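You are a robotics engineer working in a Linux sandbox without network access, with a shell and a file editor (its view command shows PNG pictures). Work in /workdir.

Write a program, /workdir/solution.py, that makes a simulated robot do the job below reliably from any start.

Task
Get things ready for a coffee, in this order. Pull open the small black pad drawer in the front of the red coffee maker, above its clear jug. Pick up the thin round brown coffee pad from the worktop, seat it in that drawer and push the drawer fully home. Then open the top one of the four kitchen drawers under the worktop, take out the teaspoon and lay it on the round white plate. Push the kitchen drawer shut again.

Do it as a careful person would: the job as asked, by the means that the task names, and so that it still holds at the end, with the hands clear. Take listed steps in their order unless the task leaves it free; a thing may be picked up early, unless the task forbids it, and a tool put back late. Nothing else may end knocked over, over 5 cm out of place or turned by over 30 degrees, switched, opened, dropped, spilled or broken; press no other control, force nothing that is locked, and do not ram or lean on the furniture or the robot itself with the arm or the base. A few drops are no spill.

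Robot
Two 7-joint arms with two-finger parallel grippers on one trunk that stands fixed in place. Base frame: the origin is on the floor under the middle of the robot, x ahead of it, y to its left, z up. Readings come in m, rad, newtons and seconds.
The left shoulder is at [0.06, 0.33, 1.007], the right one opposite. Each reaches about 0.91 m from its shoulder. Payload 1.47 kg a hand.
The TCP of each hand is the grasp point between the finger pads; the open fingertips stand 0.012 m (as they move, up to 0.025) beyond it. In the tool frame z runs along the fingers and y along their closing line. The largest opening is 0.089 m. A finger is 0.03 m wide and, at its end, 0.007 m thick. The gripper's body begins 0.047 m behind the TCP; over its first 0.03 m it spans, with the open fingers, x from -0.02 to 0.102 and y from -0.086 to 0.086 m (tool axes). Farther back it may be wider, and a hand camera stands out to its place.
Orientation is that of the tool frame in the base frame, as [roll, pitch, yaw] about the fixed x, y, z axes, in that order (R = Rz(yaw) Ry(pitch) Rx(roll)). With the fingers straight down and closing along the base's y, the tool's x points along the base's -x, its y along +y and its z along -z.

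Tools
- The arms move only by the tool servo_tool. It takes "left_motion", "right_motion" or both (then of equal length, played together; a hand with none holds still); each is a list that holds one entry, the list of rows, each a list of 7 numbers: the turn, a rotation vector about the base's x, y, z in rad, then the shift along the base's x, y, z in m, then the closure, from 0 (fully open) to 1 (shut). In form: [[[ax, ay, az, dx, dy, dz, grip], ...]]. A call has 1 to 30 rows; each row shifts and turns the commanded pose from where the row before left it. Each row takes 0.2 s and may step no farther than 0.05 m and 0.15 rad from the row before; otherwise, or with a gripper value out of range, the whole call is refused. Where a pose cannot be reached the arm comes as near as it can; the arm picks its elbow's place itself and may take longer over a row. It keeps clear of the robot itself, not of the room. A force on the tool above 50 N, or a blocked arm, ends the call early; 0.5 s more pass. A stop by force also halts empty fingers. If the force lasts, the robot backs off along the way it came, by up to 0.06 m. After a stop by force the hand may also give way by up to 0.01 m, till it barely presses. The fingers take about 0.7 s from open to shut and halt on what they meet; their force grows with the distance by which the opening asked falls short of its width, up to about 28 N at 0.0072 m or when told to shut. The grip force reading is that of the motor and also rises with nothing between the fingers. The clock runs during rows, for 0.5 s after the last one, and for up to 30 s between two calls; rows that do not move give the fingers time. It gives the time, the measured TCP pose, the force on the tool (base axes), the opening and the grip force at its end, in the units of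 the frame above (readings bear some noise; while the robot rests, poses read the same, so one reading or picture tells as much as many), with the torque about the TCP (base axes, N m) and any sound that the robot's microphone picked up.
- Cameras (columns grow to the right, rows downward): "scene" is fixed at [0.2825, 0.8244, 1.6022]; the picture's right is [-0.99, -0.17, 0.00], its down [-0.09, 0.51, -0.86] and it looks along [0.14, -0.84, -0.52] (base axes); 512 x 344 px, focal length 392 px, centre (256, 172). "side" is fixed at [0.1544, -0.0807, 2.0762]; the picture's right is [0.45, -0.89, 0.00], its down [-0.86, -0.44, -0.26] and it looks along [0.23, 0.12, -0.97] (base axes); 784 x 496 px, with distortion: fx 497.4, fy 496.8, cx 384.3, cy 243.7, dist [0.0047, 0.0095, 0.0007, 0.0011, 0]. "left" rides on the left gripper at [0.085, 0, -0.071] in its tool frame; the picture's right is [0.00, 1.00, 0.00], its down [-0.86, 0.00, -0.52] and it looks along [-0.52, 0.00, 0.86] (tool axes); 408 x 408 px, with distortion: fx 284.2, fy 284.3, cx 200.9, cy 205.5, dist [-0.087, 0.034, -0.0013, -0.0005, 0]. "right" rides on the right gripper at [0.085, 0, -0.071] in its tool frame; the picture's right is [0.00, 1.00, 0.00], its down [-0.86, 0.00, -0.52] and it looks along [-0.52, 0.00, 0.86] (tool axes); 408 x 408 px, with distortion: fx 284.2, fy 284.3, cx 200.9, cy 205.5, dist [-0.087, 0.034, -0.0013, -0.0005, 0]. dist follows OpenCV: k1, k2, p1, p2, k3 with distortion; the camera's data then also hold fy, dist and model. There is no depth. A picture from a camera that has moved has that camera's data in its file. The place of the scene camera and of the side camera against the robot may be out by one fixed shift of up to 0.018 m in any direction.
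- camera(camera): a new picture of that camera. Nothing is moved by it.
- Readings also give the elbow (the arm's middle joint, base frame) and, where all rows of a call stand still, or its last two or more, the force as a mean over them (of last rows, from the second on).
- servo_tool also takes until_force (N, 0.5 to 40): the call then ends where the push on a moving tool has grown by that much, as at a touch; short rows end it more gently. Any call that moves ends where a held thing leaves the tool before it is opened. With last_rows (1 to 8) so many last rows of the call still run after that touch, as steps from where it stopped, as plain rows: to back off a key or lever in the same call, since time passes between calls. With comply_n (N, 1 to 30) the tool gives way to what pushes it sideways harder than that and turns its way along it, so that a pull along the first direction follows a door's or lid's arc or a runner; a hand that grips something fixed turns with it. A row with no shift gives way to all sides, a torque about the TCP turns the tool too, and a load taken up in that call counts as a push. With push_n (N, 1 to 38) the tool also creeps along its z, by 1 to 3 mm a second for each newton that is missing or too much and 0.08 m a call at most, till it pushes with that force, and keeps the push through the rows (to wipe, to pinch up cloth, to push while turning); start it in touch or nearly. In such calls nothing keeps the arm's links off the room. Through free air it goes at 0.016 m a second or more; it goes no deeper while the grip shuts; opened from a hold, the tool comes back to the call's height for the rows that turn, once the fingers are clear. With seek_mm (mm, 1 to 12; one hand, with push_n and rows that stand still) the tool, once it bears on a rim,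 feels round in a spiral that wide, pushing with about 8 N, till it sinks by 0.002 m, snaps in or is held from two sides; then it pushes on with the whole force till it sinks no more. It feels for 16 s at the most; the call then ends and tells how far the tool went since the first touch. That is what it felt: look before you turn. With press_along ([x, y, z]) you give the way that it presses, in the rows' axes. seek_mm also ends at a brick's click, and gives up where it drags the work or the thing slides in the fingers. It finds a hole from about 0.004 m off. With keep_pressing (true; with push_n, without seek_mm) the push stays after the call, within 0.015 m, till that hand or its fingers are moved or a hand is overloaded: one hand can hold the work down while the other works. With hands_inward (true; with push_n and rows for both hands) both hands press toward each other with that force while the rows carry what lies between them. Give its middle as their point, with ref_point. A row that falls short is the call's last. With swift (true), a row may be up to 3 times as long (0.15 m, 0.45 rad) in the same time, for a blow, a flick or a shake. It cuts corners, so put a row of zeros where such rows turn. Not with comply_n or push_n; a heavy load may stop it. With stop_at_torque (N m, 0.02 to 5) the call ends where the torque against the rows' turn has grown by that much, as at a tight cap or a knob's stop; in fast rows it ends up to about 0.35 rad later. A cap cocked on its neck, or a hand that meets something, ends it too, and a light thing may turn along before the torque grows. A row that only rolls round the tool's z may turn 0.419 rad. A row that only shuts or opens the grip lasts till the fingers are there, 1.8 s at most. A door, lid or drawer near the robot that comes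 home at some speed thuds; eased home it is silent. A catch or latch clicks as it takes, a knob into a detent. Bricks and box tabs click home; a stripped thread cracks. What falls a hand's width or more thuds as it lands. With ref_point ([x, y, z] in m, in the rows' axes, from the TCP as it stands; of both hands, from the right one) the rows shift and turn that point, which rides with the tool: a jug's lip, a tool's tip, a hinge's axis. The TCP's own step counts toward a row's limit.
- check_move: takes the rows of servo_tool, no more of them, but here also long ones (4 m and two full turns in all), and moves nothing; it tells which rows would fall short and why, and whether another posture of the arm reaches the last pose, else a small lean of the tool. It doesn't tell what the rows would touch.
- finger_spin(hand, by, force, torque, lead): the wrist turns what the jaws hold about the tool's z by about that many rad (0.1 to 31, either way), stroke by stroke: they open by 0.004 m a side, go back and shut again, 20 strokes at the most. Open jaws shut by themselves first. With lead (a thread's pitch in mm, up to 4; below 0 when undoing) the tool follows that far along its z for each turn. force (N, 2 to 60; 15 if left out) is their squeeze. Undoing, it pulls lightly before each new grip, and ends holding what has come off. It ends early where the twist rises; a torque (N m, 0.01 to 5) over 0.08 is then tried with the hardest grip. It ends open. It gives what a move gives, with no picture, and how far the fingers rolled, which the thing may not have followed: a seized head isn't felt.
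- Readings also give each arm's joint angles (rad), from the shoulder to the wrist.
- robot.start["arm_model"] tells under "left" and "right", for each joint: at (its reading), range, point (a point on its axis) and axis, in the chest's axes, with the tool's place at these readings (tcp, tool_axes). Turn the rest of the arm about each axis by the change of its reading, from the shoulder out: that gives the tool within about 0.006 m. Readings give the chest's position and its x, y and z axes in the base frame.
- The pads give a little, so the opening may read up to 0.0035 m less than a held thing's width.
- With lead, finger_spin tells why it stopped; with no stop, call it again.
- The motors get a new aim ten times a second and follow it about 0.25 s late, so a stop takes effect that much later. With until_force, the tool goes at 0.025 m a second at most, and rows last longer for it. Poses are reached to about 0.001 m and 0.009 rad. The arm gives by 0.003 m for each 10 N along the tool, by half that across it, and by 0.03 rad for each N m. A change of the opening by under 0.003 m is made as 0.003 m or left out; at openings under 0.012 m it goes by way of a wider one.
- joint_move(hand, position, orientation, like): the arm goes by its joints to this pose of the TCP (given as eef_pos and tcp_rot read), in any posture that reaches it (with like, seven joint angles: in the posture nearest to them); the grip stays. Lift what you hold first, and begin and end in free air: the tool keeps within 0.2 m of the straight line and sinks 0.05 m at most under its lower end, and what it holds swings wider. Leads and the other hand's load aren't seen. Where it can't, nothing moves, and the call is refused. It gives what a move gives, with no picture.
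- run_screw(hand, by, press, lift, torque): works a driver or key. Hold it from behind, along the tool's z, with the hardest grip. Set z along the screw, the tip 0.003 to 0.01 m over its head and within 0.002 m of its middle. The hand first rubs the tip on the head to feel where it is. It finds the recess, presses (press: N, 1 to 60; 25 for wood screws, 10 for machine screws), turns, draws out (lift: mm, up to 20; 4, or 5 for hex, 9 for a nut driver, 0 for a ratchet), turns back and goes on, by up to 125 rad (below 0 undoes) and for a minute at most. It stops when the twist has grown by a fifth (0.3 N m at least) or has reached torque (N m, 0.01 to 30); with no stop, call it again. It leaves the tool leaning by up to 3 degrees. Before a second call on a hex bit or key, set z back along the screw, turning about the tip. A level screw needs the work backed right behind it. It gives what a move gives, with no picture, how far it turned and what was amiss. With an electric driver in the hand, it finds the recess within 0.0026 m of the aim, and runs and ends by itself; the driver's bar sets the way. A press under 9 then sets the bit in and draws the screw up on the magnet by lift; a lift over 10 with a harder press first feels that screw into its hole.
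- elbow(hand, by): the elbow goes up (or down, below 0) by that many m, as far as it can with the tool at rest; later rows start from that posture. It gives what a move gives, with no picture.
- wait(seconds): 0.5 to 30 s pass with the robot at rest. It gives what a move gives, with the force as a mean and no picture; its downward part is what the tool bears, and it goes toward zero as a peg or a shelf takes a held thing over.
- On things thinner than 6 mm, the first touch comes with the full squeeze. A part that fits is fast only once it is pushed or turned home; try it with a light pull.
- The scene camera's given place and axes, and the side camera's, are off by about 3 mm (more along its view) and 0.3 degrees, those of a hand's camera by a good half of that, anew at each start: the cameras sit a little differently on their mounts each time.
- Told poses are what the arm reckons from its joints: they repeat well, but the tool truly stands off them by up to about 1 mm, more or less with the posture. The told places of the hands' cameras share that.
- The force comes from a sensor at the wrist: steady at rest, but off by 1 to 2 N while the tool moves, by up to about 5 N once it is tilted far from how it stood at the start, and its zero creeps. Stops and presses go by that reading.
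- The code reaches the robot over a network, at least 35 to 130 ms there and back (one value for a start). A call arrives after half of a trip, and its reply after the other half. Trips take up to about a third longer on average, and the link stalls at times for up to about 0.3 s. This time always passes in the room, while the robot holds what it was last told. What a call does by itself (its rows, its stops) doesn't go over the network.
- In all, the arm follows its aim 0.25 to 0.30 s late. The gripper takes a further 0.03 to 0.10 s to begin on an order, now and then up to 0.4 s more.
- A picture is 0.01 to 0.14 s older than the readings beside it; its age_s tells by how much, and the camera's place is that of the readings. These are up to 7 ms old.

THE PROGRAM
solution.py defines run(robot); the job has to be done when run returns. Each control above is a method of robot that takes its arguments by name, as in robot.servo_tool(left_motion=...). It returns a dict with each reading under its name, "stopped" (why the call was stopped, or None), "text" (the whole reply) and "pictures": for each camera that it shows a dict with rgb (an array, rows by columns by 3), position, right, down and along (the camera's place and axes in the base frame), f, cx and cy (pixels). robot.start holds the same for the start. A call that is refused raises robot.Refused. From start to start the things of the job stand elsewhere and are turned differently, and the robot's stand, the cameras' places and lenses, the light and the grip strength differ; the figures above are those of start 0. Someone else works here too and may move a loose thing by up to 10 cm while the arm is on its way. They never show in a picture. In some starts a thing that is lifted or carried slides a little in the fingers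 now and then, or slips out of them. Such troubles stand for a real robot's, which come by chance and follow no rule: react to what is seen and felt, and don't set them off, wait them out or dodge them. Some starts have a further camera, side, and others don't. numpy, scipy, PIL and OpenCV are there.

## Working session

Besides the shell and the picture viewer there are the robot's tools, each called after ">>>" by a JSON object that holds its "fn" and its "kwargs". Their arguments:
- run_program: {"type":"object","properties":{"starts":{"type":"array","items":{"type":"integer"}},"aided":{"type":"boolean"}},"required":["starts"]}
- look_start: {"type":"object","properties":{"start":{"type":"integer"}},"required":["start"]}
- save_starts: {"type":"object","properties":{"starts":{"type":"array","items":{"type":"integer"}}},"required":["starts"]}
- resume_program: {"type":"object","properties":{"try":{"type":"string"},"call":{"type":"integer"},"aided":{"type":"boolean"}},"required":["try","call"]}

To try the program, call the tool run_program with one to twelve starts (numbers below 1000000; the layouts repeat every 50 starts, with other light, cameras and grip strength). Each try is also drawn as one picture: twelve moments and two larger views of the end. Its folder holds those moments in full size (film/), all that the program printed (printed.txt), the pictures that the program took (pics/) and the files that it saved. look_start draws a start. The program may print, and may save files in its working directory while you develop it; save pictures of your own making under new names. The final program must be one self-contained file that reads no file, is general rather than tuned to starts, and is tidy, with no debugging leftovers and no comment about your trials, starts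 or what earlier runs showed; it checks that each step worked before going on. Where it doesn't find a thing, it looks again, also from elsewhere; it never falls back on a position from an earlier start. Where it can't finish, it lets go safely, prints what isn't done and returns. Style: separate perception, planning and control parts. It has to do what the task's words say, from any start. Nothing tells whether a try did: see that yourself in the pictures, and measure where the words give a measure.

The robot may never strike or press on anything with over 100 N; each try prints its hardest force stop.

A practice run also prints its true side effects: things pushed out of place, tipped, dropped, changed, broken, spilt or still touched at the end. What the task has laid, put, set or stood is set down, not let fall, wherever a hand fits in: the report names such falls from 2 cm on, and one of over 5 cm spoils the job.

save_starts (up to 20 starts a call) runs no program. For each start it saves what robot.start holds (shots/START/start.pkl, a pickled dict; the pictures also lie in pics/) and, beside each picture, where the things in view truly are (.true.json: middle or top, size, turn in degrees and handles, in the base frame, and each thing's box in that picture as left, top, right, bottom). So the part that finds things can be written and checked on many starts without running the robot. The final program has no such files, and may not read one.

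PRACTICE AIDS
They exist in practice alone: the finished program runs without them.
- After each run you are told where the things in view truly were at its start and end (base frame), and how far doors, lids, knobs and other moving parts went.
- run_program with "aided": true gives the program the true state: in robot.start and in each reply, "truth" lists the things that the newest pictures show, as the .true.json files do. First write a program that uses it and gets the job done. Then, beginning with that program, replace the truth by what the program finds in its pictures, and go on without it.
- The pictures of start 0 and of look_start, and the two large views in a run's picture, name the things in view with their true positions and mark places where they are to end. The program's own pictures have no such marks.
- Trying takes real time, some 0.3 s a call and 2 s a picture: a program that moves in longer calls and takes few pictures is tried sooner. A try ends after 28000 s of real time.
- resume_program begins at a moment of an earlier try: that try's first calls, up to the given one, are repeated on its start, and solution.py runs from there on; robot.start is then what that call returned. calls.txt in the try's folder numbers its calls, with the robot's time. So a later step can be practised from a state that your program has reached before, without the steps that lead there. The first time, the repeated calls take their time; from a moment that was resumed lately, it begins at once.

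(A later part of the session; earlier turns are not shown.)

```bash
cd /workdir && cat src/c_perception.py
```

```text
# ======================================================================================
# Perception: finding things in pictures
# ======================================================================================

class View:
    """A picture with the geometry of its camera. A hand's camera has part of it hidden by that hand."""

    def __init__(self, picture, tool=None, width=None):
        self.colour = np.log(picture["rgb"].astype(np.float32) + 6)
        self.eye = np.array(picture["position"], float)
        self.axes = np.array([picture["right"], picture["down"], picture["along"]], float)
        self.focal = np.array([picture["f"], picture.get("fy", picture["f"])], float)
        self.centre = np.array([picture["cx"], picture["cy"]], float)
        self.distortion = np.array(picture.get("dist", np.zeros(5)), float)
        self.open = np.zeros(self.colour.shape[:2], np.uint8)
        self.open[2:-2, 2:-2] = 1
        if tool is not None:
            for part in hand_in_view(width):
                self.paint(self.open, tool.carry(part), 0)

    def project(self, points):
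        local = (points - self.eye) @ self.axes.T
        x, y = np.moveaxis(local[..., :2] / np.maximum(local[..., 2:], 1e-3), -1, 0)
        k1, k2, p1, p2, k3 = self.distortion
        square = np.minimum(x * x + y * y, 2.0)
        scale = 1 + square * (k1 + square * (k2 + square * k3)) + 2 * np.clip(p1 * y + p2 * x, -0.1, 0.1)
        return np.stack([x * scale + p2 * square, y * scale + p1 * square], -1) * self.focal + self.centre

    def on_level(self, pixels, height):
        """The points at that height which the pixels show."""
        matrix = np.array([[self.focal[0], 0, self.centre[0]], [0, self.focal[1], self.centre[1]], [0, 0, 1]])
        flat = cv2.undistortPoints(np.reshape(pixels, (-1, 1, 2)).astype(float), matrix, self.distortion)[:, 0]
        rays = np.column_stack([flat, np.ones(len(flat))]) @ self.axes
        return self.eye + rays * (height - self.eye[2]) / np.minimum(rays[:, 2:], -1e-3)

    def paint(self, mask, points, value):
        """Fill what the convex body with these corners covers."""
        corners = np.round(16 * np.clip(self.project(points), -20000, 20000)).astype(np.int32)
        cv2.fillConvexPoly(mask, cv2.convexHull(corners), value, shift=4)

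    def within(self, points):
        """The same view, but with only that in sight which the convex body with these corners covers."""
        part, covered = copy(self), np.zeros_like(self.open)
        self.paint(covered, points, 1)
        part.open = self.open * covered
        return part

    def read(self, image, points):
        """An image's values where the points appear, and whether they are in sight."""
        pixels = np.clip(self.project(points), -9, 9999).astype(np.float32).reshape(-1, points.shape[-2], 2)
        values = cv2.remap(image.astype(np.float32, copy=False), pixels, None, cv2.INTER_LINEAR, borderMode=cv2.BORDER_REPLICATE)
        seen = cv2.remap(self.open, pixels, None, cv2.INTER_NEAREST) > 0
        return values.reshape(points.shape[:-1] + image.shape[2:]), seen.reshape(points.shape[:-1])

    @property
    def brightness(self):
        return self.colour.mean(axis=2)

    @property
    def warmth(self):
        return self.colour[..., 0] - self.colour[..., 2]

    @property
    def redness(self):
        return self.colour[..., 0] - self.colour[..., 1]


def grid(frame, xs, ys):
    """Points of a frame's level plane; rows go along x, columns along y."""
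    return frame.to_base(np.stack(np.meshgrid(xs, ys, [0.0], indexing="ij"), -1)[:, :, 0])


def blur(image, spread):
    return cv2.GaussianBlur(np.asarray(image, np.float32), (0, 0), spread)


def find_worktop(pairs):
    """The worktop's front edge, or None, from pairs of views that were taken a short way apart.

    Its speckles look alike in both views only when they are taken to lie at the right height."""
    def sweep(first, second):
        pixels = np.stack(np.meshgrid(*map(np.arange, first.open.shape[::-1])), -1)
        rays = first.on_level(pixels, first.eye[2] - 1).reshape(*first.open.shape, 3) - first.eye
        one, two = (blur(view.brightness, 0.7) - blur(view.brightness, 2.0) for view in (first, second))
        one, two = (np.clip(detail / np.sqrt(blur(detail ** 2, 2.0) + 1e-5), -2, 2) for detail in (one, two))
        for height in heights:
            other, seen = second.read(two, first.eye + rays * (first.eye[2] - height))
            yield ((blur(one * other, 4.0) / np.sqrt(blur(one ** 2, 4.0) * blur(other ** 2, 4.0) + 1e-3)) * seen * first.open)[::3, ::3]

    heights = np.arange(0.7, 1.1, 0.005)
    volumes = [np.array(list(sweep(*pair))) for pair in pairs]
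    support = sum(np.maximum(volume - 0.4, 0).sum(axis=(1, 2)) for volume in volumes)
    level = np.argmax(support)
    height = np.average(heights, weights=np.maximum(support - 0.6 * support[level], 0) * (np.abs(heights - heights[level]) < 0.02))
    points = []
    for (first, _), volume in zip(pairs, volumes):
        level_here = (volume[level] > 0.5) & (np.abs(volume.argmax(0) - level) <= 2)
        level_here = ndimage.binary_opening(level_here, np.ones((5, 5)))
        points.append(first.on_level(3 * np.argwhere(level_here)[:, ::-1], height) if level_here.any() else np.zeros((0, 3)))
    points = np.vstack(points)
    if len(points) < 500:
        return None
    edges = []
    for heading in rad(np.arange(-90, 90.1, 0.5)):
        counts, bins = np.histogram(points @ towards(heading), np.arange(0, 1.2, 0.004))
        before = np.concatenate([[0], np.cumsum(counts)])
        step = before[10:] - 3 * before[:-10]
        edges.append((step.max(), bins[step.argmax()], heading))
    _, distance, heading = max(edges)
    return Frame(distance * towards(heading) + height * UP, heading)


def climb(score, steps):
    """The offsets, each of about the size of its step, at which the score is highest; and that score."""
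    simplex = np.vstack([np.zeros(len(steps)), np.diag(steps)])
    best = optimize.minimize(lambda offsets: -score(offsets), simplex[0], method="Nelder-Mead",
                             options=dict(initial_simplex=simplex, xatol=1e-4, fatol=1e-5))
    return best.x, -best.fun


def across(view, line):
    """Unit vectors that cross a line (second last axis) squarely as the view shows it."""
    vectors = np.cross(np.gradient(line, axis=-2), line - view.eye)
    return vectors / np.linalg.norm(vectors, axis=-1, keepdims=True)


def refine_edge(views, kitchen):
    """Move the worktop's edge to where its grey face meets the cream of the units below."""
    views = [view for view in views if kitchen.to_local(view.eye)[0] < -0.08]
    if not views:
        return kitchen
    images = [blur(view.warmth + 0.3 * view.brightness, 0.8) for view in views]
    kitchen = kitchen.moved((0, np.mean([kitchen.to_local(view.eye)[1] for view in views]), 0))
    line = np.linspace((0, -0.7, -WORKTOP_THICKNESS), (0, 0.7, -WORKTOP_THICKNESS), 140)

    def frame(inward, swing):
        return Frame(kitchen.to_base((inward, 0, 0)), kitchen.heading + swing)

    def score(offsets):
        points, total = frame(*offsets).to_base(line), 0.0
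        for view, image in zip(views, images):
            step = across(view, points) * np.linalg.norm(points - view.eye, axis=1, keepdims=True) * 1.5 / view.focal[0]
            (under, over), seen = view.read(image, np.array([points + step, points - step]))
            total += np.sum(np.clip(under - over, -0.25, 0.25) * seen.all(0))
        return total

    kitchen = frame(*max(product(np.arange(-0.02, 0.03, 0.002), rad(np.arange(-2, 2.1, 0.4))), key=score))
    return frame(*climb(score, (0.001, 0.002))[0])


def handle_contrast(view, image, lines):
    """How much darker and greyer than their surroundings handles with these middle lines are."""
    offsets = BAR_RADIUS * across(view, lines)
    (left, inner_left, inner_right, right), seen = view.read(image, np.array([lines + share * offsets for share in (-1.5, -0.6, 0.6, 1.5)]))
    contrast = np.clip(left - inner_left, -0.4, 0.4) + np.clip(right - inner_right, -0.4, 0.4)
    return np.mean((contrast - 0.5 * np.minimum(np.abs(left - right), 0.8)) * seen.all(0), axis=-1)


def handle_images(views):
    return [blur(view.brightness + view.warmth, 0.6) for view in views]


def find_handle(views, kitchen):
    """The top one of the four handles that stand in a column under the worktop, or None."""
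    places = np.array([(x, y, -BAR_DEPTH) for x in (-0.008, -0.004, 0, 0.004) for y in np.arange(-1.0, 1.0, 0.004)])
    column = HANDLE_LINE - DRAWER_PITCH * np.arange(4)[:, None, None] * UP
    lines = kitchen.to_base(places[:, None, None] + column)
    scores = [handle_contrast(view, image, lines).mean(1).reshape(4, -1).max(0) for view, image in zip(views, handle_images(views))]
    score = np.max(scores, axis=0)
    return kitchen.moved((0, places[score.argmax(), 1], -BAR_DEPTH)) if score.max() > 0.11 else None


def refine_handle(views, handle):
    """The handle's place from near views, or None if they do not show it there."""
    images = handle_images(views)

    def score(offsets):
        return sum(handle_contrast(view, image, handle.to_base(HANDLE_LINE + np.asarray(offsets)[..., None, :])) for view, image in zip(views, images))

    trials = np.array(list(product(np.arange(-0.016, 0.0161, 0.002), repeat=3)))
    handle = handle.moved(trials[score(trials).argmax()])
    offsets, best = climb(score, (0.001, 0.001, 0.001))
    return handle.moved(offsets) if best > 0.1 * len(views) else None


def find_drawer(views, handle):
    """The handle's place somewhere along the drawer's runner, or None."""
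    outs = np.arange(0, DRAWER_TRAVEL, 0.003)
    lines = handle.to_base(HANDLE_LINE - outs[:, None, None] * (1, 0, 0))
    score = sum(handle_contrast(view, image, lines) for view, image in zip(views, handle_images(views)))
    return refine_handle(views, handle.moved((-outs[score.argmax()], 0, 0)))


def outline(view, corners):
    """Points along the outline that a convex body shows, and steps of one pixel outward from them."""
    pixels = view.project(corners).astype(np.float32)
    hull = cv2.convexHull(pixels, returnPoints=False)[:, 0]
    hull = np.append(hull, hull[0])
    way = np.append(0, np.cumsum(np.linalg.norm(np.diff(pixels[hull], axis=0), axis=1)))
    places = np.linspace(0, way[-1], int(np.clip(way[-1] / 5, 24, 200)))
    points = np.column_stack([np.interp(places, way, coordinate) for coordinate in corners[hull].T])
    steps = across(view, points) * ((points - view.eye) @ view.axes[2] / view.focal[0])[:, None]
    return points, steps * np.sign(np.sum(steps * (points - corners.mean(0))))


def fit_outline(views, images, bodies, frame, freedom, spreads):
    """Move a frame till the outlines of its convex bodies lie where the images fall from 1 to 0.

    freedom holds the rows of (x, y, z, heading) along which it may move; spreads are the
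    blurs in pixels, from coarse to fine. Also gives the share of the outline that is borne out."""
    def moved(offsets):
        change = np.asarray(offsets) @ freedom
        return Frame(frame.to_base(change[:3]), frame.heading + change[3])

    def falls(offsets):
        there, found = moved(offsets), []
        for view, image, probe in zip(views, blurred, probes):
            (inside, outside), seen = view.read(image, there.to_base(probe))
            found.append((inside - outside)[seen.all(0)])
        return np.concatenate(found)

    for spread in spreads:
        blurred, probes = [blur(image, spread) for image in images], []
        for view in views:
            points, steps = map(np.vstack, zip(*(outline(view, frame.to_base(body)) for body in bodies)))
            probes.append(frame.to_local(np.array([points - 1.5 * spread * steps, points + 1.5 * spread * steps])))
        frame = moved(climb(lambda offsets: np.clip(falls(offsets), -0.2, 1).sum(), np.full(len(freedom), 0.002 * spread))[0])
    return frame, falls(np.zeros(len(freedom)))


SLIDING = np.eye(4)[:2]
FREE = np.diag([1.0, 1.0, 1.0, 6.0])


def red_image(view):
    red, green = np.exp(view.colour[..., 0]), np.exp(view.colour[..., 1] + np.median(view.redness))
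    plain = view.redness - np.median(view.redness) > 0.9
    return np.clip((red - green) / (np.median((red - green)[plain]) if plain.sum() > 50 else 100), 0, 1.2)


def find_maker(views, kitchen):
    """The coffee maker: the place on the worktop where its build covers red in all views. Or None."""
    places = grid(kitchen, np.arange(0.06, 0.5, 0.015), np.arange(-1.0, 1.0, 0.015)).reshape(-1, 3)
    inside = np.vstack([0.75 * body[::3] + 0.25 * body.mean(0) for body in MAKER_BODIES])
    images, fits = [red_image(view) for view in views], []
    for heading in kitchen.heading + rad([0, -20, 20, -40, 40]):
        points = places[:, None] + inside @ turn("z", heading).T
        cover = sum(np.mean((red - 0.5) * seen, axis=1) for red, seen in (view.read(image > 0.5, points) for view, image in zip(views, images)))
        if cover.max() > 0.2:
            fits.append(fit_outline(views, images, MAKER_BODIES, Frame(places[cover.argmax()], heading), FREE[[0, 1, 3]], (6, 3)))
    return max(fits, key=lambda fit: fit[1].sum())[0] if fits else None


def refine_maker(views, maker):
    """The coffee maker's place from near views, or None if they do not show it there."""
    maker, found = fit_outline(views, [red_image(view) for view in views], MAKER_BODIES, maker, FREE, (10, 5, 2, 1))
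    return maker if np.sum(found > 0.3) > 50 * len(views) and np.mean(found > 0.3) > 0.3 else None


def dark_image(view):
    return np.clip(1.7 - 2.2 * np.exp(view.colour.max(axis=2) - np.median(view.brightness)), 0, 1) * (red_image(view) < 0.2)


def find_basket(view, maker):
    """The frame of the black pad drawer, somewhere along its runner, or None."""
    dark, free = dark_image(view), view.open.copy()
    view.paint(free, maker.to_base(MAKER_BODIES[1]), 0)
    evidence = (np.maximum(dark, brown_image(view)) - 0.6) * free
    fits = []
    for out in np.arange(0, BASKET_TRAVEL + 0.005, 0.002):
        covered = np.zeros_like(free)
        for body in BASKET_BODIES:
            view.paint(covered, maker.moved((-out, 0, 0)).to_base(body), 1)
        fits.append((np.sum(evidence * covered), np.sum(free * covered), out))
    score, area, out = max(fits)
    if score < 0.05 * area or area < 300:
        return None
    basket = maker.moved((-out, 0, 0))
    return basket if out < 0.06 else fit_outline([view], [dark], BASKET_BODIES, basket, SLIDING, (2, 1))[0]


def find_disc(view, image, radius, frame, spans):
    """The middle of the circle in the frame's level round which the image falls most, and by how much.

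    spans are the ranges of x and y to search. Rim that is out of sight counts against a circle."""
    step = min(0.003, radius / 20)
    points = grid(frame, *(np.arange(low - radius, high + radius, step) for low, high in spans))
    values, seen = view.read(image, points)
    seen = ndimage.binary_erosion(seen, iterations=2)
    slopes = -4 * np.array(np.gradient(blur(values, 1.0))) * seen
    slopes /= np.maximum(1, np.hypot(*slopes))
    offsets = np.mgrid[-1 - int(radius / step):2 + int(radius / step), -1 - int(radius / step):2 + int(radius / step)]
    lengths = np.maximum(np.hypot(*offsets), 1)
    ring = np.maximum(0, 1.5 - np.abs(lengths - radius / step))
    ring /= ring.sum()
    fall = sum(cv2.filter2D(slope, -1, ring * offset / lengths, borderType=cv2.BORDER_CONSTANT) for slope, offset in zip(slopes, offsets))
    fall /= 0.3 + 0.7 * cv2.filter2D(seen.astype(np.float32), -1, ring, borderType=cv2.BORDER_CONSTANT)
    return points[np.unravel_index(fall.argmax(), fall.shape)], fall.max()


def brown_image(view):
    warmth, redness, brightness = (blur(image, 0.7) - np.median(image) for image in (view.warmth, view.redness, view.brightness))
    return (np.clip(warmth / 0.4, 0, 1) * np.clip(redness / 0.04 - 1, 0, 1) * np.clip((0.42 - redness) / 0.08, 0, 1)
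            * np.clip((warmth - 1.4 * redness) / 0.04, 0, 1) * (brightness > -1.25))


def find_pad(view, support, spans, least):
    """The point under the middle of the pad that lies on the level of the support, or None."""
    image = brown_image(view)
    middle, fall = find_disc(view, image, PAD_RADIUS, support.moved((0, 0, PAD_THICKNESS / 2)), spans)
    if fall < least:
        return None
    return fit_outline([view], [image], [PAD_BODY], Frame(middle - PAD_THICKNESS / 2 * UP, 0.0), SLIDING, (2, 1))[0].origin


def in_sight(view, points, screens):
    seen = view.read(view.open, points)[1]
    for screen in screens:
        seen &= ~screen.hides(view.eye, points, 0.004)
    return seen


FINE = 0.0012  # the mesh of the grids in which edges are looked for


def edge_field(view, points, seen):
    """The edges in a grid that are sharper than its grain, as complex numbers.

    Their size is up to 1, and their angle twice that of the slope, so that both sides of a line agree."""
    nearest = tuple(ndimage.distance_transform_edt(~seen, return_distances=False, return_indices=True))
    values = view.read(blur(view.brightness, 0.5), points)[0][nearest]
    slopes = np.dot(np.stack(np.gradient(values - blur(values, 2.5)), -1), (1, 1j))
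    grain = 2.5 * np.median(np.abs(slopes[seen])) + 0.012
    return seen * slopes ** 2 / (np.abs(slopes) ** 2 + grain ** 2)


def find_rims(view, worktop, pad):
    """Points on the rims of whatever stands near the pad: long sharp edges other than its own."""
    points = grid(Frame(pad + 0.02 * UP, worktop.heading), *2 * [np.arange(-0.12, 0.12, FINE)])
    itself = view.read(view.within(pad + PAD_BODY * (1.05, 1.05, 1)).open, points)[0] > 0
    seen = ndimage.binary_erosion(in_sight(view, points, []) & ~itself & (worktop.to_local(points)[..., 0] > 0.015), iterations=2)
    edges = edge_field(view, points, seen)
    lines, _ = ndimage.label((np.abs(ndimage.gaussian_filter(edges, 3)) > 0.2) & (np.abs(edges) > 0.45), np.ones((3, 3)))
    apart = np.linalg.norm((points - pad)[..., :2], axis=-1) > PAD_RADIUS + 0.015
    return points[(lines > 0) & np.isin(lines, lines[apart])]


def white_image(view):
    return np.min(view.colour - np.median(view.colour, axis=(0, 1)), axis=2) / 0.4


def find_plate(view, worktop, spans, least):
    """The point on the worktop under the middle of the white plate, or None."""
    image = white_image(view)
    middle, fall = find_disc(view, image, PLATE_RADIUS, worktop.moved((0, 0, PLATE_RIM)), spans)
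    if fall < least:
        return None
    return fit_outline([view], [image], [PLATE_BODY], Frame(middle - PLATE_RIM * UP, 0.0), SLIDING, (2, 1))[0].origin


def spoon_outline():
    """Points all round the spoon's edge."""
    side = SPOON * (1, -1, 1)
    corners = np.vstack([SPOON, side[-2::-1]])
    way = np.append(0, np.cumsum(np.linalg.norm(np.diff(corners, axis=0), axis=1)))
    return np.column_stack([np.interp(np.arange(0, way[-1], 0.0025), way, coordinate) for coordinate in corners.T])


def mean_under(image, weights):
    return cv2.filter2D(image.astype(np.float32), -1, weights / weights.sum(), borderType=cv2.BORDER_CONSTANT)


def match_spoon(view, support, spans, screens):
    """The best score and frame for a spoon: edges along its handle and all over its bowl, but none round it."""
    points = grid(support.moved((0, 0, 0.007)), *(np.arange(low, high, FINE) for low, high in spans))
    seen = ndimage.binary_erosion(in_sight(view, points, screens), iterations=2)
    if seen.sum() < 400:
        return None
    edges = edge_field(view, points, seen)
    sharp = np.abs(edges) - np.median(np.abs(edges[seen])) * seen
    matches = []
    for heading in rad(np.arange(0, 360, 4)):
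        x, y = np.tensordot(turn("z", -heading)[:2, :2], FINE * np.mgrid[-82:83, -82:83], 1)
        beyond = np.maximum(np.abs(y) - np.interp(x, SPOON[:, 0], SPOON[:, 1]), np.abs(x) - SPOON[-1, 0])
        lengthwise = -(edges * np.exp(-2j * heading)).real
        handle = mean_under(lengthwise, (beyond < 0.0015) & (x < 0.022))
        left, right = (mean_under(sharp, (beyond < 0.0015) & (x > 0.026) & (side * y > 0.004)) for side in (1, -1))
        beside = mean_under(sharp, (beyond > 0.005) & (beyond < 0.012))
        onward = np.maximum(*(mean_under(lengthwise, (np.abs(y) < 0.004) & (np.abs(x - end) < 0.01)) for end in (-0.087, 0.087)))
        scores = (0.3 * handle + 0.15 * (left + right) + 0.8 * np.min([handle, left, right], axis=0)
                  - 0.7 * beside - 0.4 * np.maximum(onward, 0))
        middle = points[np.unravel_index(scores.argmax(), scores.shape)]
        matches.append((scores.max(), Frame(middle - 0.007 * UP, support.heading + heading)))
    return max(matches, key=lambda match: match[0])


def fit_spoon(view, spoon, screens):
    """Move the spoon a little, till its outline lies along edges."""
    line = spoon_outline()
    points = spoon.to_base(line)
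    steps = across(view, points) * ((points - view.eye) @ view.axes[2] / view.focal[0])[:, None]
    seen, image = in_sight(view, points, screens), blur(view.brightness, 0.7)

    def score(offsets):
        offsets = np.asarray(offsets)[..., None, :]
        there = spoon.to_base(line + offsets * (1, 1, 0) + offsets[..., 2:] * np.cross(UP, line) / 0.06)
        (one, two), _ = view.read(image, np.array([there - steps, there + steps]))
        return np.sum(np.minimum(np.abs(one - two) / 0.2, 1) * seen, axis=-1) / max(seen.sum(), 1)

    trials = np.array(list(product(np.arange(-4, 5) * 0.0015, np.arange(-5, 6) * 0.0008, np.arange(-4, 5) * 0.001)))
    first = trials[np.argmax(score(trials) - 8 * np.linalg.norm(trials, axis=1))]
    x, y, swing = first + climb(lambda offsets: score(first + offsets), np.full(3, 0.0005))[0]
    return Frame(spoon.to_base((x, y, 0)), spoon.heading + swing / 0.06)


def find_spoon(views, support, spans, screens, least):
    """The frame of the spoon that lies on the level of the support, from the best of the views; or None."""
    matches = [(match, view) for view in views if (match := match_spoon(view, support, spans, screens))]
    (score, spoon), view = max(matches, key=lambda entry: entry[0][0], default=((0, None), None))
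    return fit_spoon(view, spoon, screens) if score >= least else None
```

```bash
cd /workdir && cat src/d_planning.py src/d_scene.py
```

```text
# ======================================================================================
# Planning: postures and paths that are in reach and keep clear
# ======================================================================================

class Chain:
    """Kinematics of one arm, for many postures at once."""

    def __init__(self, start, hand):
        model = start["arm_model"][hand]
        chest, axes = np.array(start["chest position"]), np.array(start["chest axes"])
        self.rest = np.array(model["at"])
        self.points = np.array(model["point"]) @ axes + chest
        self.axes = np.array(model["axis"]) @ axes
        self.axes /= np.linalg.norm(self.axes, axis=1, keepdims=True)
        self.tool = Pose(np.array(model["tcp"]) @ axes + chest, (np.array(model["tool_axes"]) @ axes).T)
        self.shoulder = self.points[0]
        self.skew = np.cross(np.eye(3)[None], self.axes[:, None])
        self.low, self.high = np.array(model["range"]).T
        self.high[3], self.low[5], self.high[5] = 2.85, -1.25, 2.7  # folded further, the arm meets itself

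    def forward(self, postures):
        """Tool poses, and the points and axes of the joints."""
        angles = (postures - self.rest)[..., None, None]
        turns = np.eye(3) + np.sin(angles) * self.skew + (1 - np.cos(angles)) * (self.skew @ self.skew)
        rotation, shift = np.broadcast_to(np.eye(3), turns.shape[:-3] + (3, 3)), 0.0
        points, axes = [], []
        for joint in range(7):
            points.append(rotation @ self.points[joint] + shift)
            axes.append(rotation @ self.axes[joint])
            rotation = rotation @ turns[..., joint, :, :]
            shift = points[-1] - rotation @ self.points[joint]
        tool = Pose(rotation @ self.tool.position + shift, rotation @ self.tool.axes)
        return tool, np.stack(points, -2), np.stack(axes, -2)

    def solve(self, goals, postures, rounds):
        """Move the joints by the least amount towards the goals, as the arm's own servo does."""
        for done in range(rounds + 1):
            tool, points, axes = self.forward(postures)
            twist = Rotation.from_matrix(goals.axes @ tool.axes.swapaxes(-1, -2)).as_rotvec()
            error = np.concatenate([goals.position - tool.position, 0.3 * twist], -1)
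            if done == rounds:
                return postures, np.linalg.norm(error, axis=-1)
            jacobian = np.concatenate([np.cross(axes, tool.position[:, None] - points), 0.3 * axes], -1)
            gram = jacobian.swapaxes(-1, -2) @ jacobian + 1e-4 * np.eye(6)
            step = (jacobian @ np.linalg.solve(gram, error[..., None]))[..., 0]
            step *= np.minimum(1, 0.4 / (np.abs(step).max(-1, keepdims=True) + 1e-9))
            postures = np.clip(postures + step, self.low, self.high)

    def seeds(self, target, count, generator):
        """Assorted postures with the elbow high that face the target."""
        seeds = generator.normal([0, -0.1, 0, 1.7, 0, 1.2, 0], [0.6, 0.4, 0.7, 0.4, 0.8, 0.6, 0], (count, 7))
        seeds[:, 0] += bearing(target - self.shoulder) * np.sign(self.axes[0, 2])
        seeds[:, 6] = np.linspace(-2.6, 2.6, count)
        return np.clip(seeds, self.low, self.high)

    def balls(self, postures, width):
        """Middles and radii of balls that cover the hand and the moving links."""
        tool, points, _ = self.forward(postures)
        hand = hand_balls(width)
        shoulder, elbow, wrist = points[..., 0, :], points[..., 3, :], points[..., 5, :]
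        links = [wrist, 0.75 * wrist + 0.25 * elbow, 0.5 * (wrist + elbow), 0.25 * wrist + 0.75 * elbow,
                 elbow, 0.7 * elbow + 0.3 * shoulder]
        return (np.concatenate([tool.carry(hand[:, :3]), np.stack(links, -2)], -2),
                np.concatenate([hand[:, 3], [0.085, 0.075, 0.08, 0.09, 0.10, 0.085]]))

    def column(self, radius):
        return Box(Frame(self.shoulder, 0.0), (-radius, -radius, -0.27), (radius, radius, radius - 0.01))


@dataclass
class Option:
    """One way to do a step: tool poses to pass in straight lines, and what speaks against it."""
    hand: str
    poses: list
    width: float
    penalty: float = 0.0
    notes: dict = field(default_factory=dict)


class Planner:
    """Ranks options, and finds joint routes to their first poses."""
    SEEDS = 9
    COMFORT = 0.03
    LINKS = 6  # the last balls are those of the links, the others the hand's

    def __init__(self, start):
        self.chains = {hand: Chain(start, hand) for hand in HANDS}
        self.generator = np.random.default_rng(0)
        self.parked = {}

    def bearing_from(self, hand, point):
        return bearing(point - self.chains[hand].shoulder)

    def clearances(self, hand, postures, width, boxes, joints):
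        """Free distance of each ball of the arm from the boxes, the stand and the other arm."""
        middles, radii = self.chains[hand].balls(postures, width)
        other = other_than(hand)
        free = distances(middles, [*boxes, *STAND, self.chains[hand].column(0.06), self.chains[other].column(0.095)])
        others, sizes = self.chains[other].balls(joints[other], FULL_OPENING)
        for middle, size in zip(others, sizes):
            if size > 0.03:
                free = np.minimum(free, np.linalg.norm(middles - middle, axis=-1) - size - 0.02)
        free = np.minimum(free, np.linalg.norm(middles - others[:-self.LINKS].mean(0), axis=-1) - 0.13)
        return free - radii

    def rate(self, options, boxes, joints, from_here=False):
        """(cost, option, first posture) for every workable posture of one hand's options."""
        hand, chain = options[0].hand, self.chains[options[0].hand]
        seeds = joints[hand][None]
        if not from_here:
            seeds = np.vstack([seeds, chain.seeds(options[0].poses[0].position, self.SEEDS, self.generator)])
        which = np.repeat(np.arange(len(options)), len(seeds))
        positions = np.array([[pose.position for pose in option.poses] for option in options])
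        axes = np.array([[pose.axes for pose in option.poses] for option in options])
        postures, error = chain.solve(Pose(positions[which, 0], axes[which, 0]), np.tile(seeds, (len(options), 1)), 30)
        which, path = which[error < 5e-4], postures[error < 5e-4, None]
        for leg in range(positions.shape[1] - 1):
            shifts = positions[:, leg + 1] - positions[:, leg]
            twists = Rotation.from_matrix(axes[:, leg + 1] @ axes[:, leg].swapaxes(-1, -2)).as_rotvec()
            steps = 1 + int(max(np.linalg.norm(shifts, axis=1).max() / 0.025, np.linalg.norm(twists, axis=1).max() / 0.1))
            for share in np.linspace(0, 1, steps + 1)[1:]:
                if not len(which):
                    return []
                goals = Pose((positions[:, leg] + share * shifts)[which],
                             (Rotation.from_rotvec(share * twists).as_matrix() @ axes[:, leg])[which])
                postures, error = chain.solve(goals, path[:, -1], 3)
                smooth = (error < 1e-3) & (np.abs(postures - path[:, -1]).max(1) < 0.35)
                which, path = which[smooth], np.concatenate([path, postures[:, None]], 1)[smooth]
        if not len(which):
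            return []
        slack = np.minimum(path - chain.low, chain.high - path).min(1)
        free = self.clearances(hand, path, options[0].width, boxes, joints).min(1)
        travel = np.abs(path[:, 0] - joints[hand]) @ [1, 1, 0.7, 0.7, 0.4, 0.4, 0.25]
        tightness = np.square(np.maximum(0, 1 - free / self.COMFORT))
        cost = (3.0 * tightness[:, :-self.LINKS].max(1) + 3.0 * tightness[:, -self.LINKS:].sum(1)
                + 3.0 * np.square(np.maximum(0, 1 - slack / 0.4)).sum(1)
                + 3.0 * np.square(np.maximum(0, 1 - path[:, :, 3].min(1) / 0.9))
                + 0.25 * travel + 0.2 * np.abs(path[:, :, 2]).max(1))
        workable = (slack.min(1) > 0.08) & (free.min(1) > 0.002) & (path[:, :, 3].min(1) > 0.45)
        return [(cost[i] + options[which[i]].penalty, options[which[i]], path[i, 0]) for i in np.flatnonzero(workable)]

    def route(self, hand, goal, width, boxes, joints, roundabout=False):
        """Postures that lead to the goal posture on a clear way, or None."""
        chain, start = self.chains[hand], joints[hand]
        wanted = np.minimum(self.clearances(hand, np.array([start, goal]), width, boxes, joints).min(0) - 0.005, 0.035)

        def clear(starts, goals):
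            shares = np.linspace(0, 1, 25)[:, None, None]
            free = self.clearances(hand, starts + shares * (goals - starts), width, boxes, joints)
            return (free >= wanted).all(axis=(0, 2))

        if not roundabout and clear(start[None], goal[None])[0]:
            return [goal]
        for spread in (0.25, 0.5, 0.9)[roundabout:]:
            shares = self.generator.uniform(0, 1, (150, 7))
            vias = start + shares * (goal - start) + self.generator.normal(0, spread, (150, 7))
            vias = np.clip(vias, chain.low + 0.2, chain.high - 0.2)
            vias = vias[clear(start[None], vias)]
            vias = vias[clear(vias, goal[None])]
            if len(vias):
                lengths = np.linalg.norm(vias - start, axis=1) + np.linalg.norm(vias - goal, axis=1)
                return [vias[np.argmin(lengths)], goal]
        return None

    def ranked(self, options, boxes, joints, from_here=False):
        """(option, first posture) for all that works, the best first. An idle arm counts as parked."""
        rated = []
        for hand, count in sorted({(option.hand, len(option.poses)) for option in options}):
            alike = [option for option in options if (option.hand, len(option.poses)) == (hand, count)]
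            rated += self.rate(alike, boxes, {**joints, **self.parked, hand: joints[hand]}, from_here)
        return [entry[1:] for entry in sorted(rated, key=lambda entry: entry[0])]

    def holds(self, sketches, joints, count):
        """The holds of the best sketches that are in reach, each once."""
        return list(dict.fromkeys(option.notes["hold"] for option, _ in self.ranked(sketches, [], joints)))[:count]


@dataclass
class Scene:
    """What has been found so far."""
    kitchen: Frame = None
    maker: Frame = None
    handle: Frame = None
    basket_out: float = 0.0
    drawer_out: float = 0.0

    def basket(self):
        return self.maker.moved((-self.basket_out, 0, 0))

    def drawer(self):
        return self.handle.moved((-self.drawer_out, 0, 0))

    def obstacles(self, travelling=False):
        """While the arm travels, the fingers keep clear of everything as well."""
        boxes = self.fixtures() + self.drawers()
        return [replace(box, exempt=0) for box in boxes] if travelling else boxes

    def fixtures(self):
        kitchen, wide = self.kitchen, FRONT_HALF_WIDTH
        boxes = [Box(kitchen, (0, -3, -WORKTOP_THICKNESS), (1, 3, 0), FINGERTIP_BALLS),
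                 Box(kitchen, (0, -3, 0), (1, 3, LOW_THINGS), FINGER_BALLS),
                 Box(kitchen, (CUPBOARD_SETBACK, -3, CUPBOARD_HEIGHT), (1, 3, 2))]
        spans = [(-3, 3)]
        if self.maker:
            place = kitchen.to_local(self.maker.origin)[1]
            spans = [(-3, place - 0.3), (place + 0.3, 3)]
            boxes += [Box(self.maker, *part, FINGERTIP_BALLS) for part in (MAKER_BASE, MAKER_HEAD, MAKER_JUG, MAKER_TANK)]
        boxes += [Box(kitchen, (APPLIANCE_SETBACK, low, 0), (1, high, APPLIANCE_HEIGHT)) for low, high in spans]
        if self.handle is None:
            return boxes + [Box(kitchen, (-0.015, -3, -1), (1, 3, 0))]
        return boxes + [Box(self.handle, (-0.01, -3, -1), (1, -wide, FRONT_TOP)),
                        Box(self.handle, (-0.01, wide, -1), (1, 3, FRONT_TOP)),
                        Box(self.handle, (-0.01, -wide, -1), (1, wide, -FRONT_TOP - 0.04))]

    def drawers(self):
        boxes, half, wide = [], BASKET_HALF_WIDTH, FRONT_HALF_WIDTH
        if self.maker:
            boxes += [Box(self.basket(), (-half, -half, BASKET_FLOOR - 0.005), (half, half, BASKET_RIM), FINGER_BALLS),
                      Box(self.basket(), (TAB_END, -TAB_WIDTH / 2, TAB_HEIGHT - 0.006), (0, TAB_WIDTH / 2, TAB_HEIGHT + 0.006), FINGER_BALLS)]
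        if self.handle:
            parts = [((-BAR_RADIUS, -BAR_HALF_SPAN, -BAR_RADIUS), (FRONT_FACE, BAR_HALF_SPAN, BAR_RADIUS), 0),
                     ((FRONT_FACE, -wide, -FRONT_TOP), (FRONT_BACK, wide, FRONT_TOP), 0),
                     ((FRONT_BACK, -wide, -FRONT_TOP), (TRAY_FRONT, wide, TRAY_RIM), 0),
                     ((FRONT_BACK, -wide, -FRONT_TOP), (TRAY_BACK, -TRAY_HALF_WIDTH, TRAY_RIM), 0),
                     ((FRONT_BACK, TRAY_HALF_WIDTH, -FRONT_TOP), (TRAY_BACK, wide, TRAY_RIM), 0),
                     ((FRONT_BACK, -wide, -FRONT_TOP), (TRAY_BACK, wide, TRAY_FLOOR), FINGER_BALLS)]
            boxes += [Box(self.drawer(), *part) for part in parts]
        return boxes

    def screens(self):
        """What may hide the floor of the open kitchen drawer."""
        return self.fixtures()[:1] + self.drawers()[-5:-1]

    def gap(self):
        """The width of the opening between the kitchen drawer's front and the worktop."""
        return self.drawer_out - FRONT_BACK

    def in_drawer(self, thing):
        return thing.origin[2] < self.handle.origin[2]

    def too_deep(self, thing):
        """How far a thing in the drawer lies behind the place where a hand gets at it best."""
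        return self.handle.to_local(thing.origin)[0] + min(0.1, self.gap() / 2 - 0.03) if self.in_drawer(thing) else 0.0

    def ground_under(self, point):
        """Where a thing comes to lie that is let go at this point: on the worktop, or else in the drawer."""
        x, y, z = self.kitchen.to_local(point)
        return self.kitchen.to_base((x, y, 0 if x > 0 and z > 0 else TRAY_FLOOR - BAR_DEPTH))

    def drawer_room(self):
        """How far the kitchen drawer can come out before it nears the robot's own stand."""
        outs = np.arange(0.0, DRAWER_TRAVEL, 0.002)
        outline = [(FRONT_FACE, y, -FRONT_TOP) for y in np.linspace(-FRONT_HALF_WIDTH, FRONT_HALF_WIDTH, 61)]
        free = [STAND[0].distance(self.handle.moved((-out, 0, 0)).to_base(outline)).min() > 0.008 for out in outs]
        return float(outs[np.argmin(free + [False]) - 1])


def lowest_corner(axes, width):
    """How far the lowest corner of the fingertips lies under their middle."""
    return FINGER_HALF_WIDTH * abs(axes[2, 0]) + width / 2 * abs(axes[2, 1])


def tips_at(point, axes, width):
    """The pose that has the middle of the fingertips at the point."""
    return Pose(np.asarray(point, float), axes).backed(finger_reach(width))


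def parking_options(hand, shoulder):
    side = np.sign(shoulder[1])
    return [Option(hand, [Pose(shoulder + 0.3 * towards(side * rad(swing)) + 0.26 * UP, tool_axes(side * rad(swing), 0, rad(roll)))],
                   FULL_OPENING, abs(swing - 70) / 40) for swing, roll in product((50, 70, 90), (-90, 0, 90))]


def viewing_options(mounts, target, eyes, heading):
    """Poses that aim a hand's camera at the target from one of the eyes; earlier eyes are better."""
    options = []
    for (hand, mount), (rank, eye), roll in product(mounts.items(), enumerate(eyes), (0, -35, 35, 180, 145, -145)):
        along = (target - eye) / np.linalg.norm(target - eye)
        right = np.cross(towards(heading) + 0.5 * UP, along)
        right /= np.linalg.norm(right)
        axes = np.column_stack([right, np.cross(along, right), along]) @ turn("z", rad(roll)) @ mount.axes.T
        options.append(Option(hand, [Pose(eye - axes @ mount.position, axes)], FULL_OPENING,
                              0.8 * rank + abs(np.sin(rad(roll)))))
    return options


def clear_eyes(place, points, screens):
    """Places in the frame from which a camera looks down on the points past the screens, the steepest first."""
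    eyes = [0.27 * turn("z", rad(aside)) @ turn("y", rad(elevation)) @ (-1, 0, 0)
            for elevation, aside in product((68, 55, 45, 37, 30, 24, 19), (0, -25, 25))]
    hidden = [np.any([screen.hides(place.to_base(eye), points, 0.01) for screen in screens], axis=0).sum() for eye in eyes]
    return [eyes[index] for index in np.argsort(hidden, kind="stable")[:9]]


def tab_options(scene, end):
    """Pinch the pad drawer's tab by its sides and slide it till it is that far out."""
    options = []
    for hand, lean, roll in product(HANDS, rad([45, 60, 75]), rad([0, 180])):
        tips = np.array([TAB_ROOT - 0.005 - FINGER_HALF_WIDTH * np.cos(lean), 0, TAB_HEIGHT - 0.012 * np.cos(lean)])
        first, last = (tips_at(scene.maker.to_base(tips - (out, 0, 0)), tool_axes(scene.maker.heading, lean, roll), TAB_WIDTH)
                       for out in (scene.basket_out, end))
        options.append(Option(hand, [first.backed(0.07), first, last, last.backed(0.06)], 0.062,
                              abs(lean - rad(60)), dict(thickness=TAB_WIDTH)))
    return options


def pad_hold(point, heading, lean, roll):
    """The pose in which the fingers hold a level pad by its edge; the point is under the pad's middle."""
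    axes = tool_axes(heading, lean, roll)
    ahead = FINGER_HALF_WIDTH * np.cos(lean) * min(1.0, lean / rad(25)) * 0.75
    tips = point + (lowest_corner(axes, 0) + 0.001) * UP + ahead * towards(heading)
    return tips_at(tips, axes, 2 * PAD_RADIUS)


PAD_OPENING = 0.082
PAD_RELEASE = 0.0145  # over the basket's floor: deeper down, the fingers have no room to open


def pad_options(scene, pad, crowding):
    """Take the pad by its edge and carry it into the basket, nearly level.

    crowding(heading) tells how much stands in the way of fingers that close across that heading."""
    basket, options = scene.basket(), []
    x, y, _ = basket.to_local(pad)
    corner = np.array((min(x, -0.03), np.copysign(max(abs(y), 0.16), y), 0) if abs(y) > 0.06 else (min(x, -0.16), y, 0))
    for heading in basket.heading + rad([-75, -50, -25, 0, 25, 50, 75]):
        penalty = 0.5 * abs(heading - basket.heading) + crowding(heading)
        for hand, roll, lean, tip in product(HANDS, rad([0, 180]), rad([25, 35, 45, 55]), rad([0, 12])):
            hold = pad_hold(pad, heading, lean - tip, roll)
            low = pad_hold(basket.to_base(corner + 0.06 * UP), heading, lean - tip, roll)
            high, over, seat = (pad_hold(basket.to_base(point), basket.heading, lean, roll) for point in (
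                corner + (BASKET_RIM + 0.025) * UP, (BASKET_RIM + 0.02) * UP, (BASKET_FLOOR + PAD_RELEASE) * UP))
            lifted = hold.shifted(0.045 * UP)
            options.append(Option(hand, [lifted, hold, lifted, low, high, over, seat], PAD_OPENING, penalty + 2 * tip + lean))
    return options


RIM_FREE = 0.145  # from so far out on, a hand gets at the drawer's front from above
HANDLE_FREE = 0.2  # up to so far out, a hand gets at the handle from the front
WIDE_OPEN = 0.42


def handle_options(scene, end):
    """Take the drawer's handle from the front and slide it till it is that far out."""
    options = []
    for hand, lean, roll, swing in product(HANDS, rad([55, 65, 75]), rad([90, -90]), rad([-40, -20, 0, 20, 40])):
        axes = tool_axes(scene.handle.heading, lean, roll) @ turn("y", swing)
        first, last = (Pose(scene.handle.to_base((-out, 0, 0)), axes).backed(0.004) for out in (scene.drawer_out, end))
        options.append(Option(hand, [first.backed(0.07), first, last, last.backed(0.06)], 0.04,
                              abs(swing), dict(thickness=2 * BAR_RADIUS)))
    return options


def rim_options(scene, end):
    """Take the upper edge of the drawer's front from above and slide it till it is that far out."""
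    options = []
    for hand, lean, roll, along in product(HANDS, rad([-20, 0, 20]), rad([0, 180]), np.linspace(-0.18, 0.18, 7)):
        axes = tool_axes(scene.handle.heading + rad(90), lean, roll)
        first, last = (Pose(scene.handle.to_base(((FRONT_FACE + FRONT_BACK) / 2 - out, along, FRONT_TOP + 0.006)), axes)
                       for out in (scene.drawer_out, end))
        options.append(Option(hand, [first.shifted(0.08 * UP), first, last, last.shifted(0.08 * UP)], 0.045,
                              1.5 * abs(lean) + 3 * abs(along), dict(thickness=FRONT_BACK - FRONT_FACE)))
    return options
```

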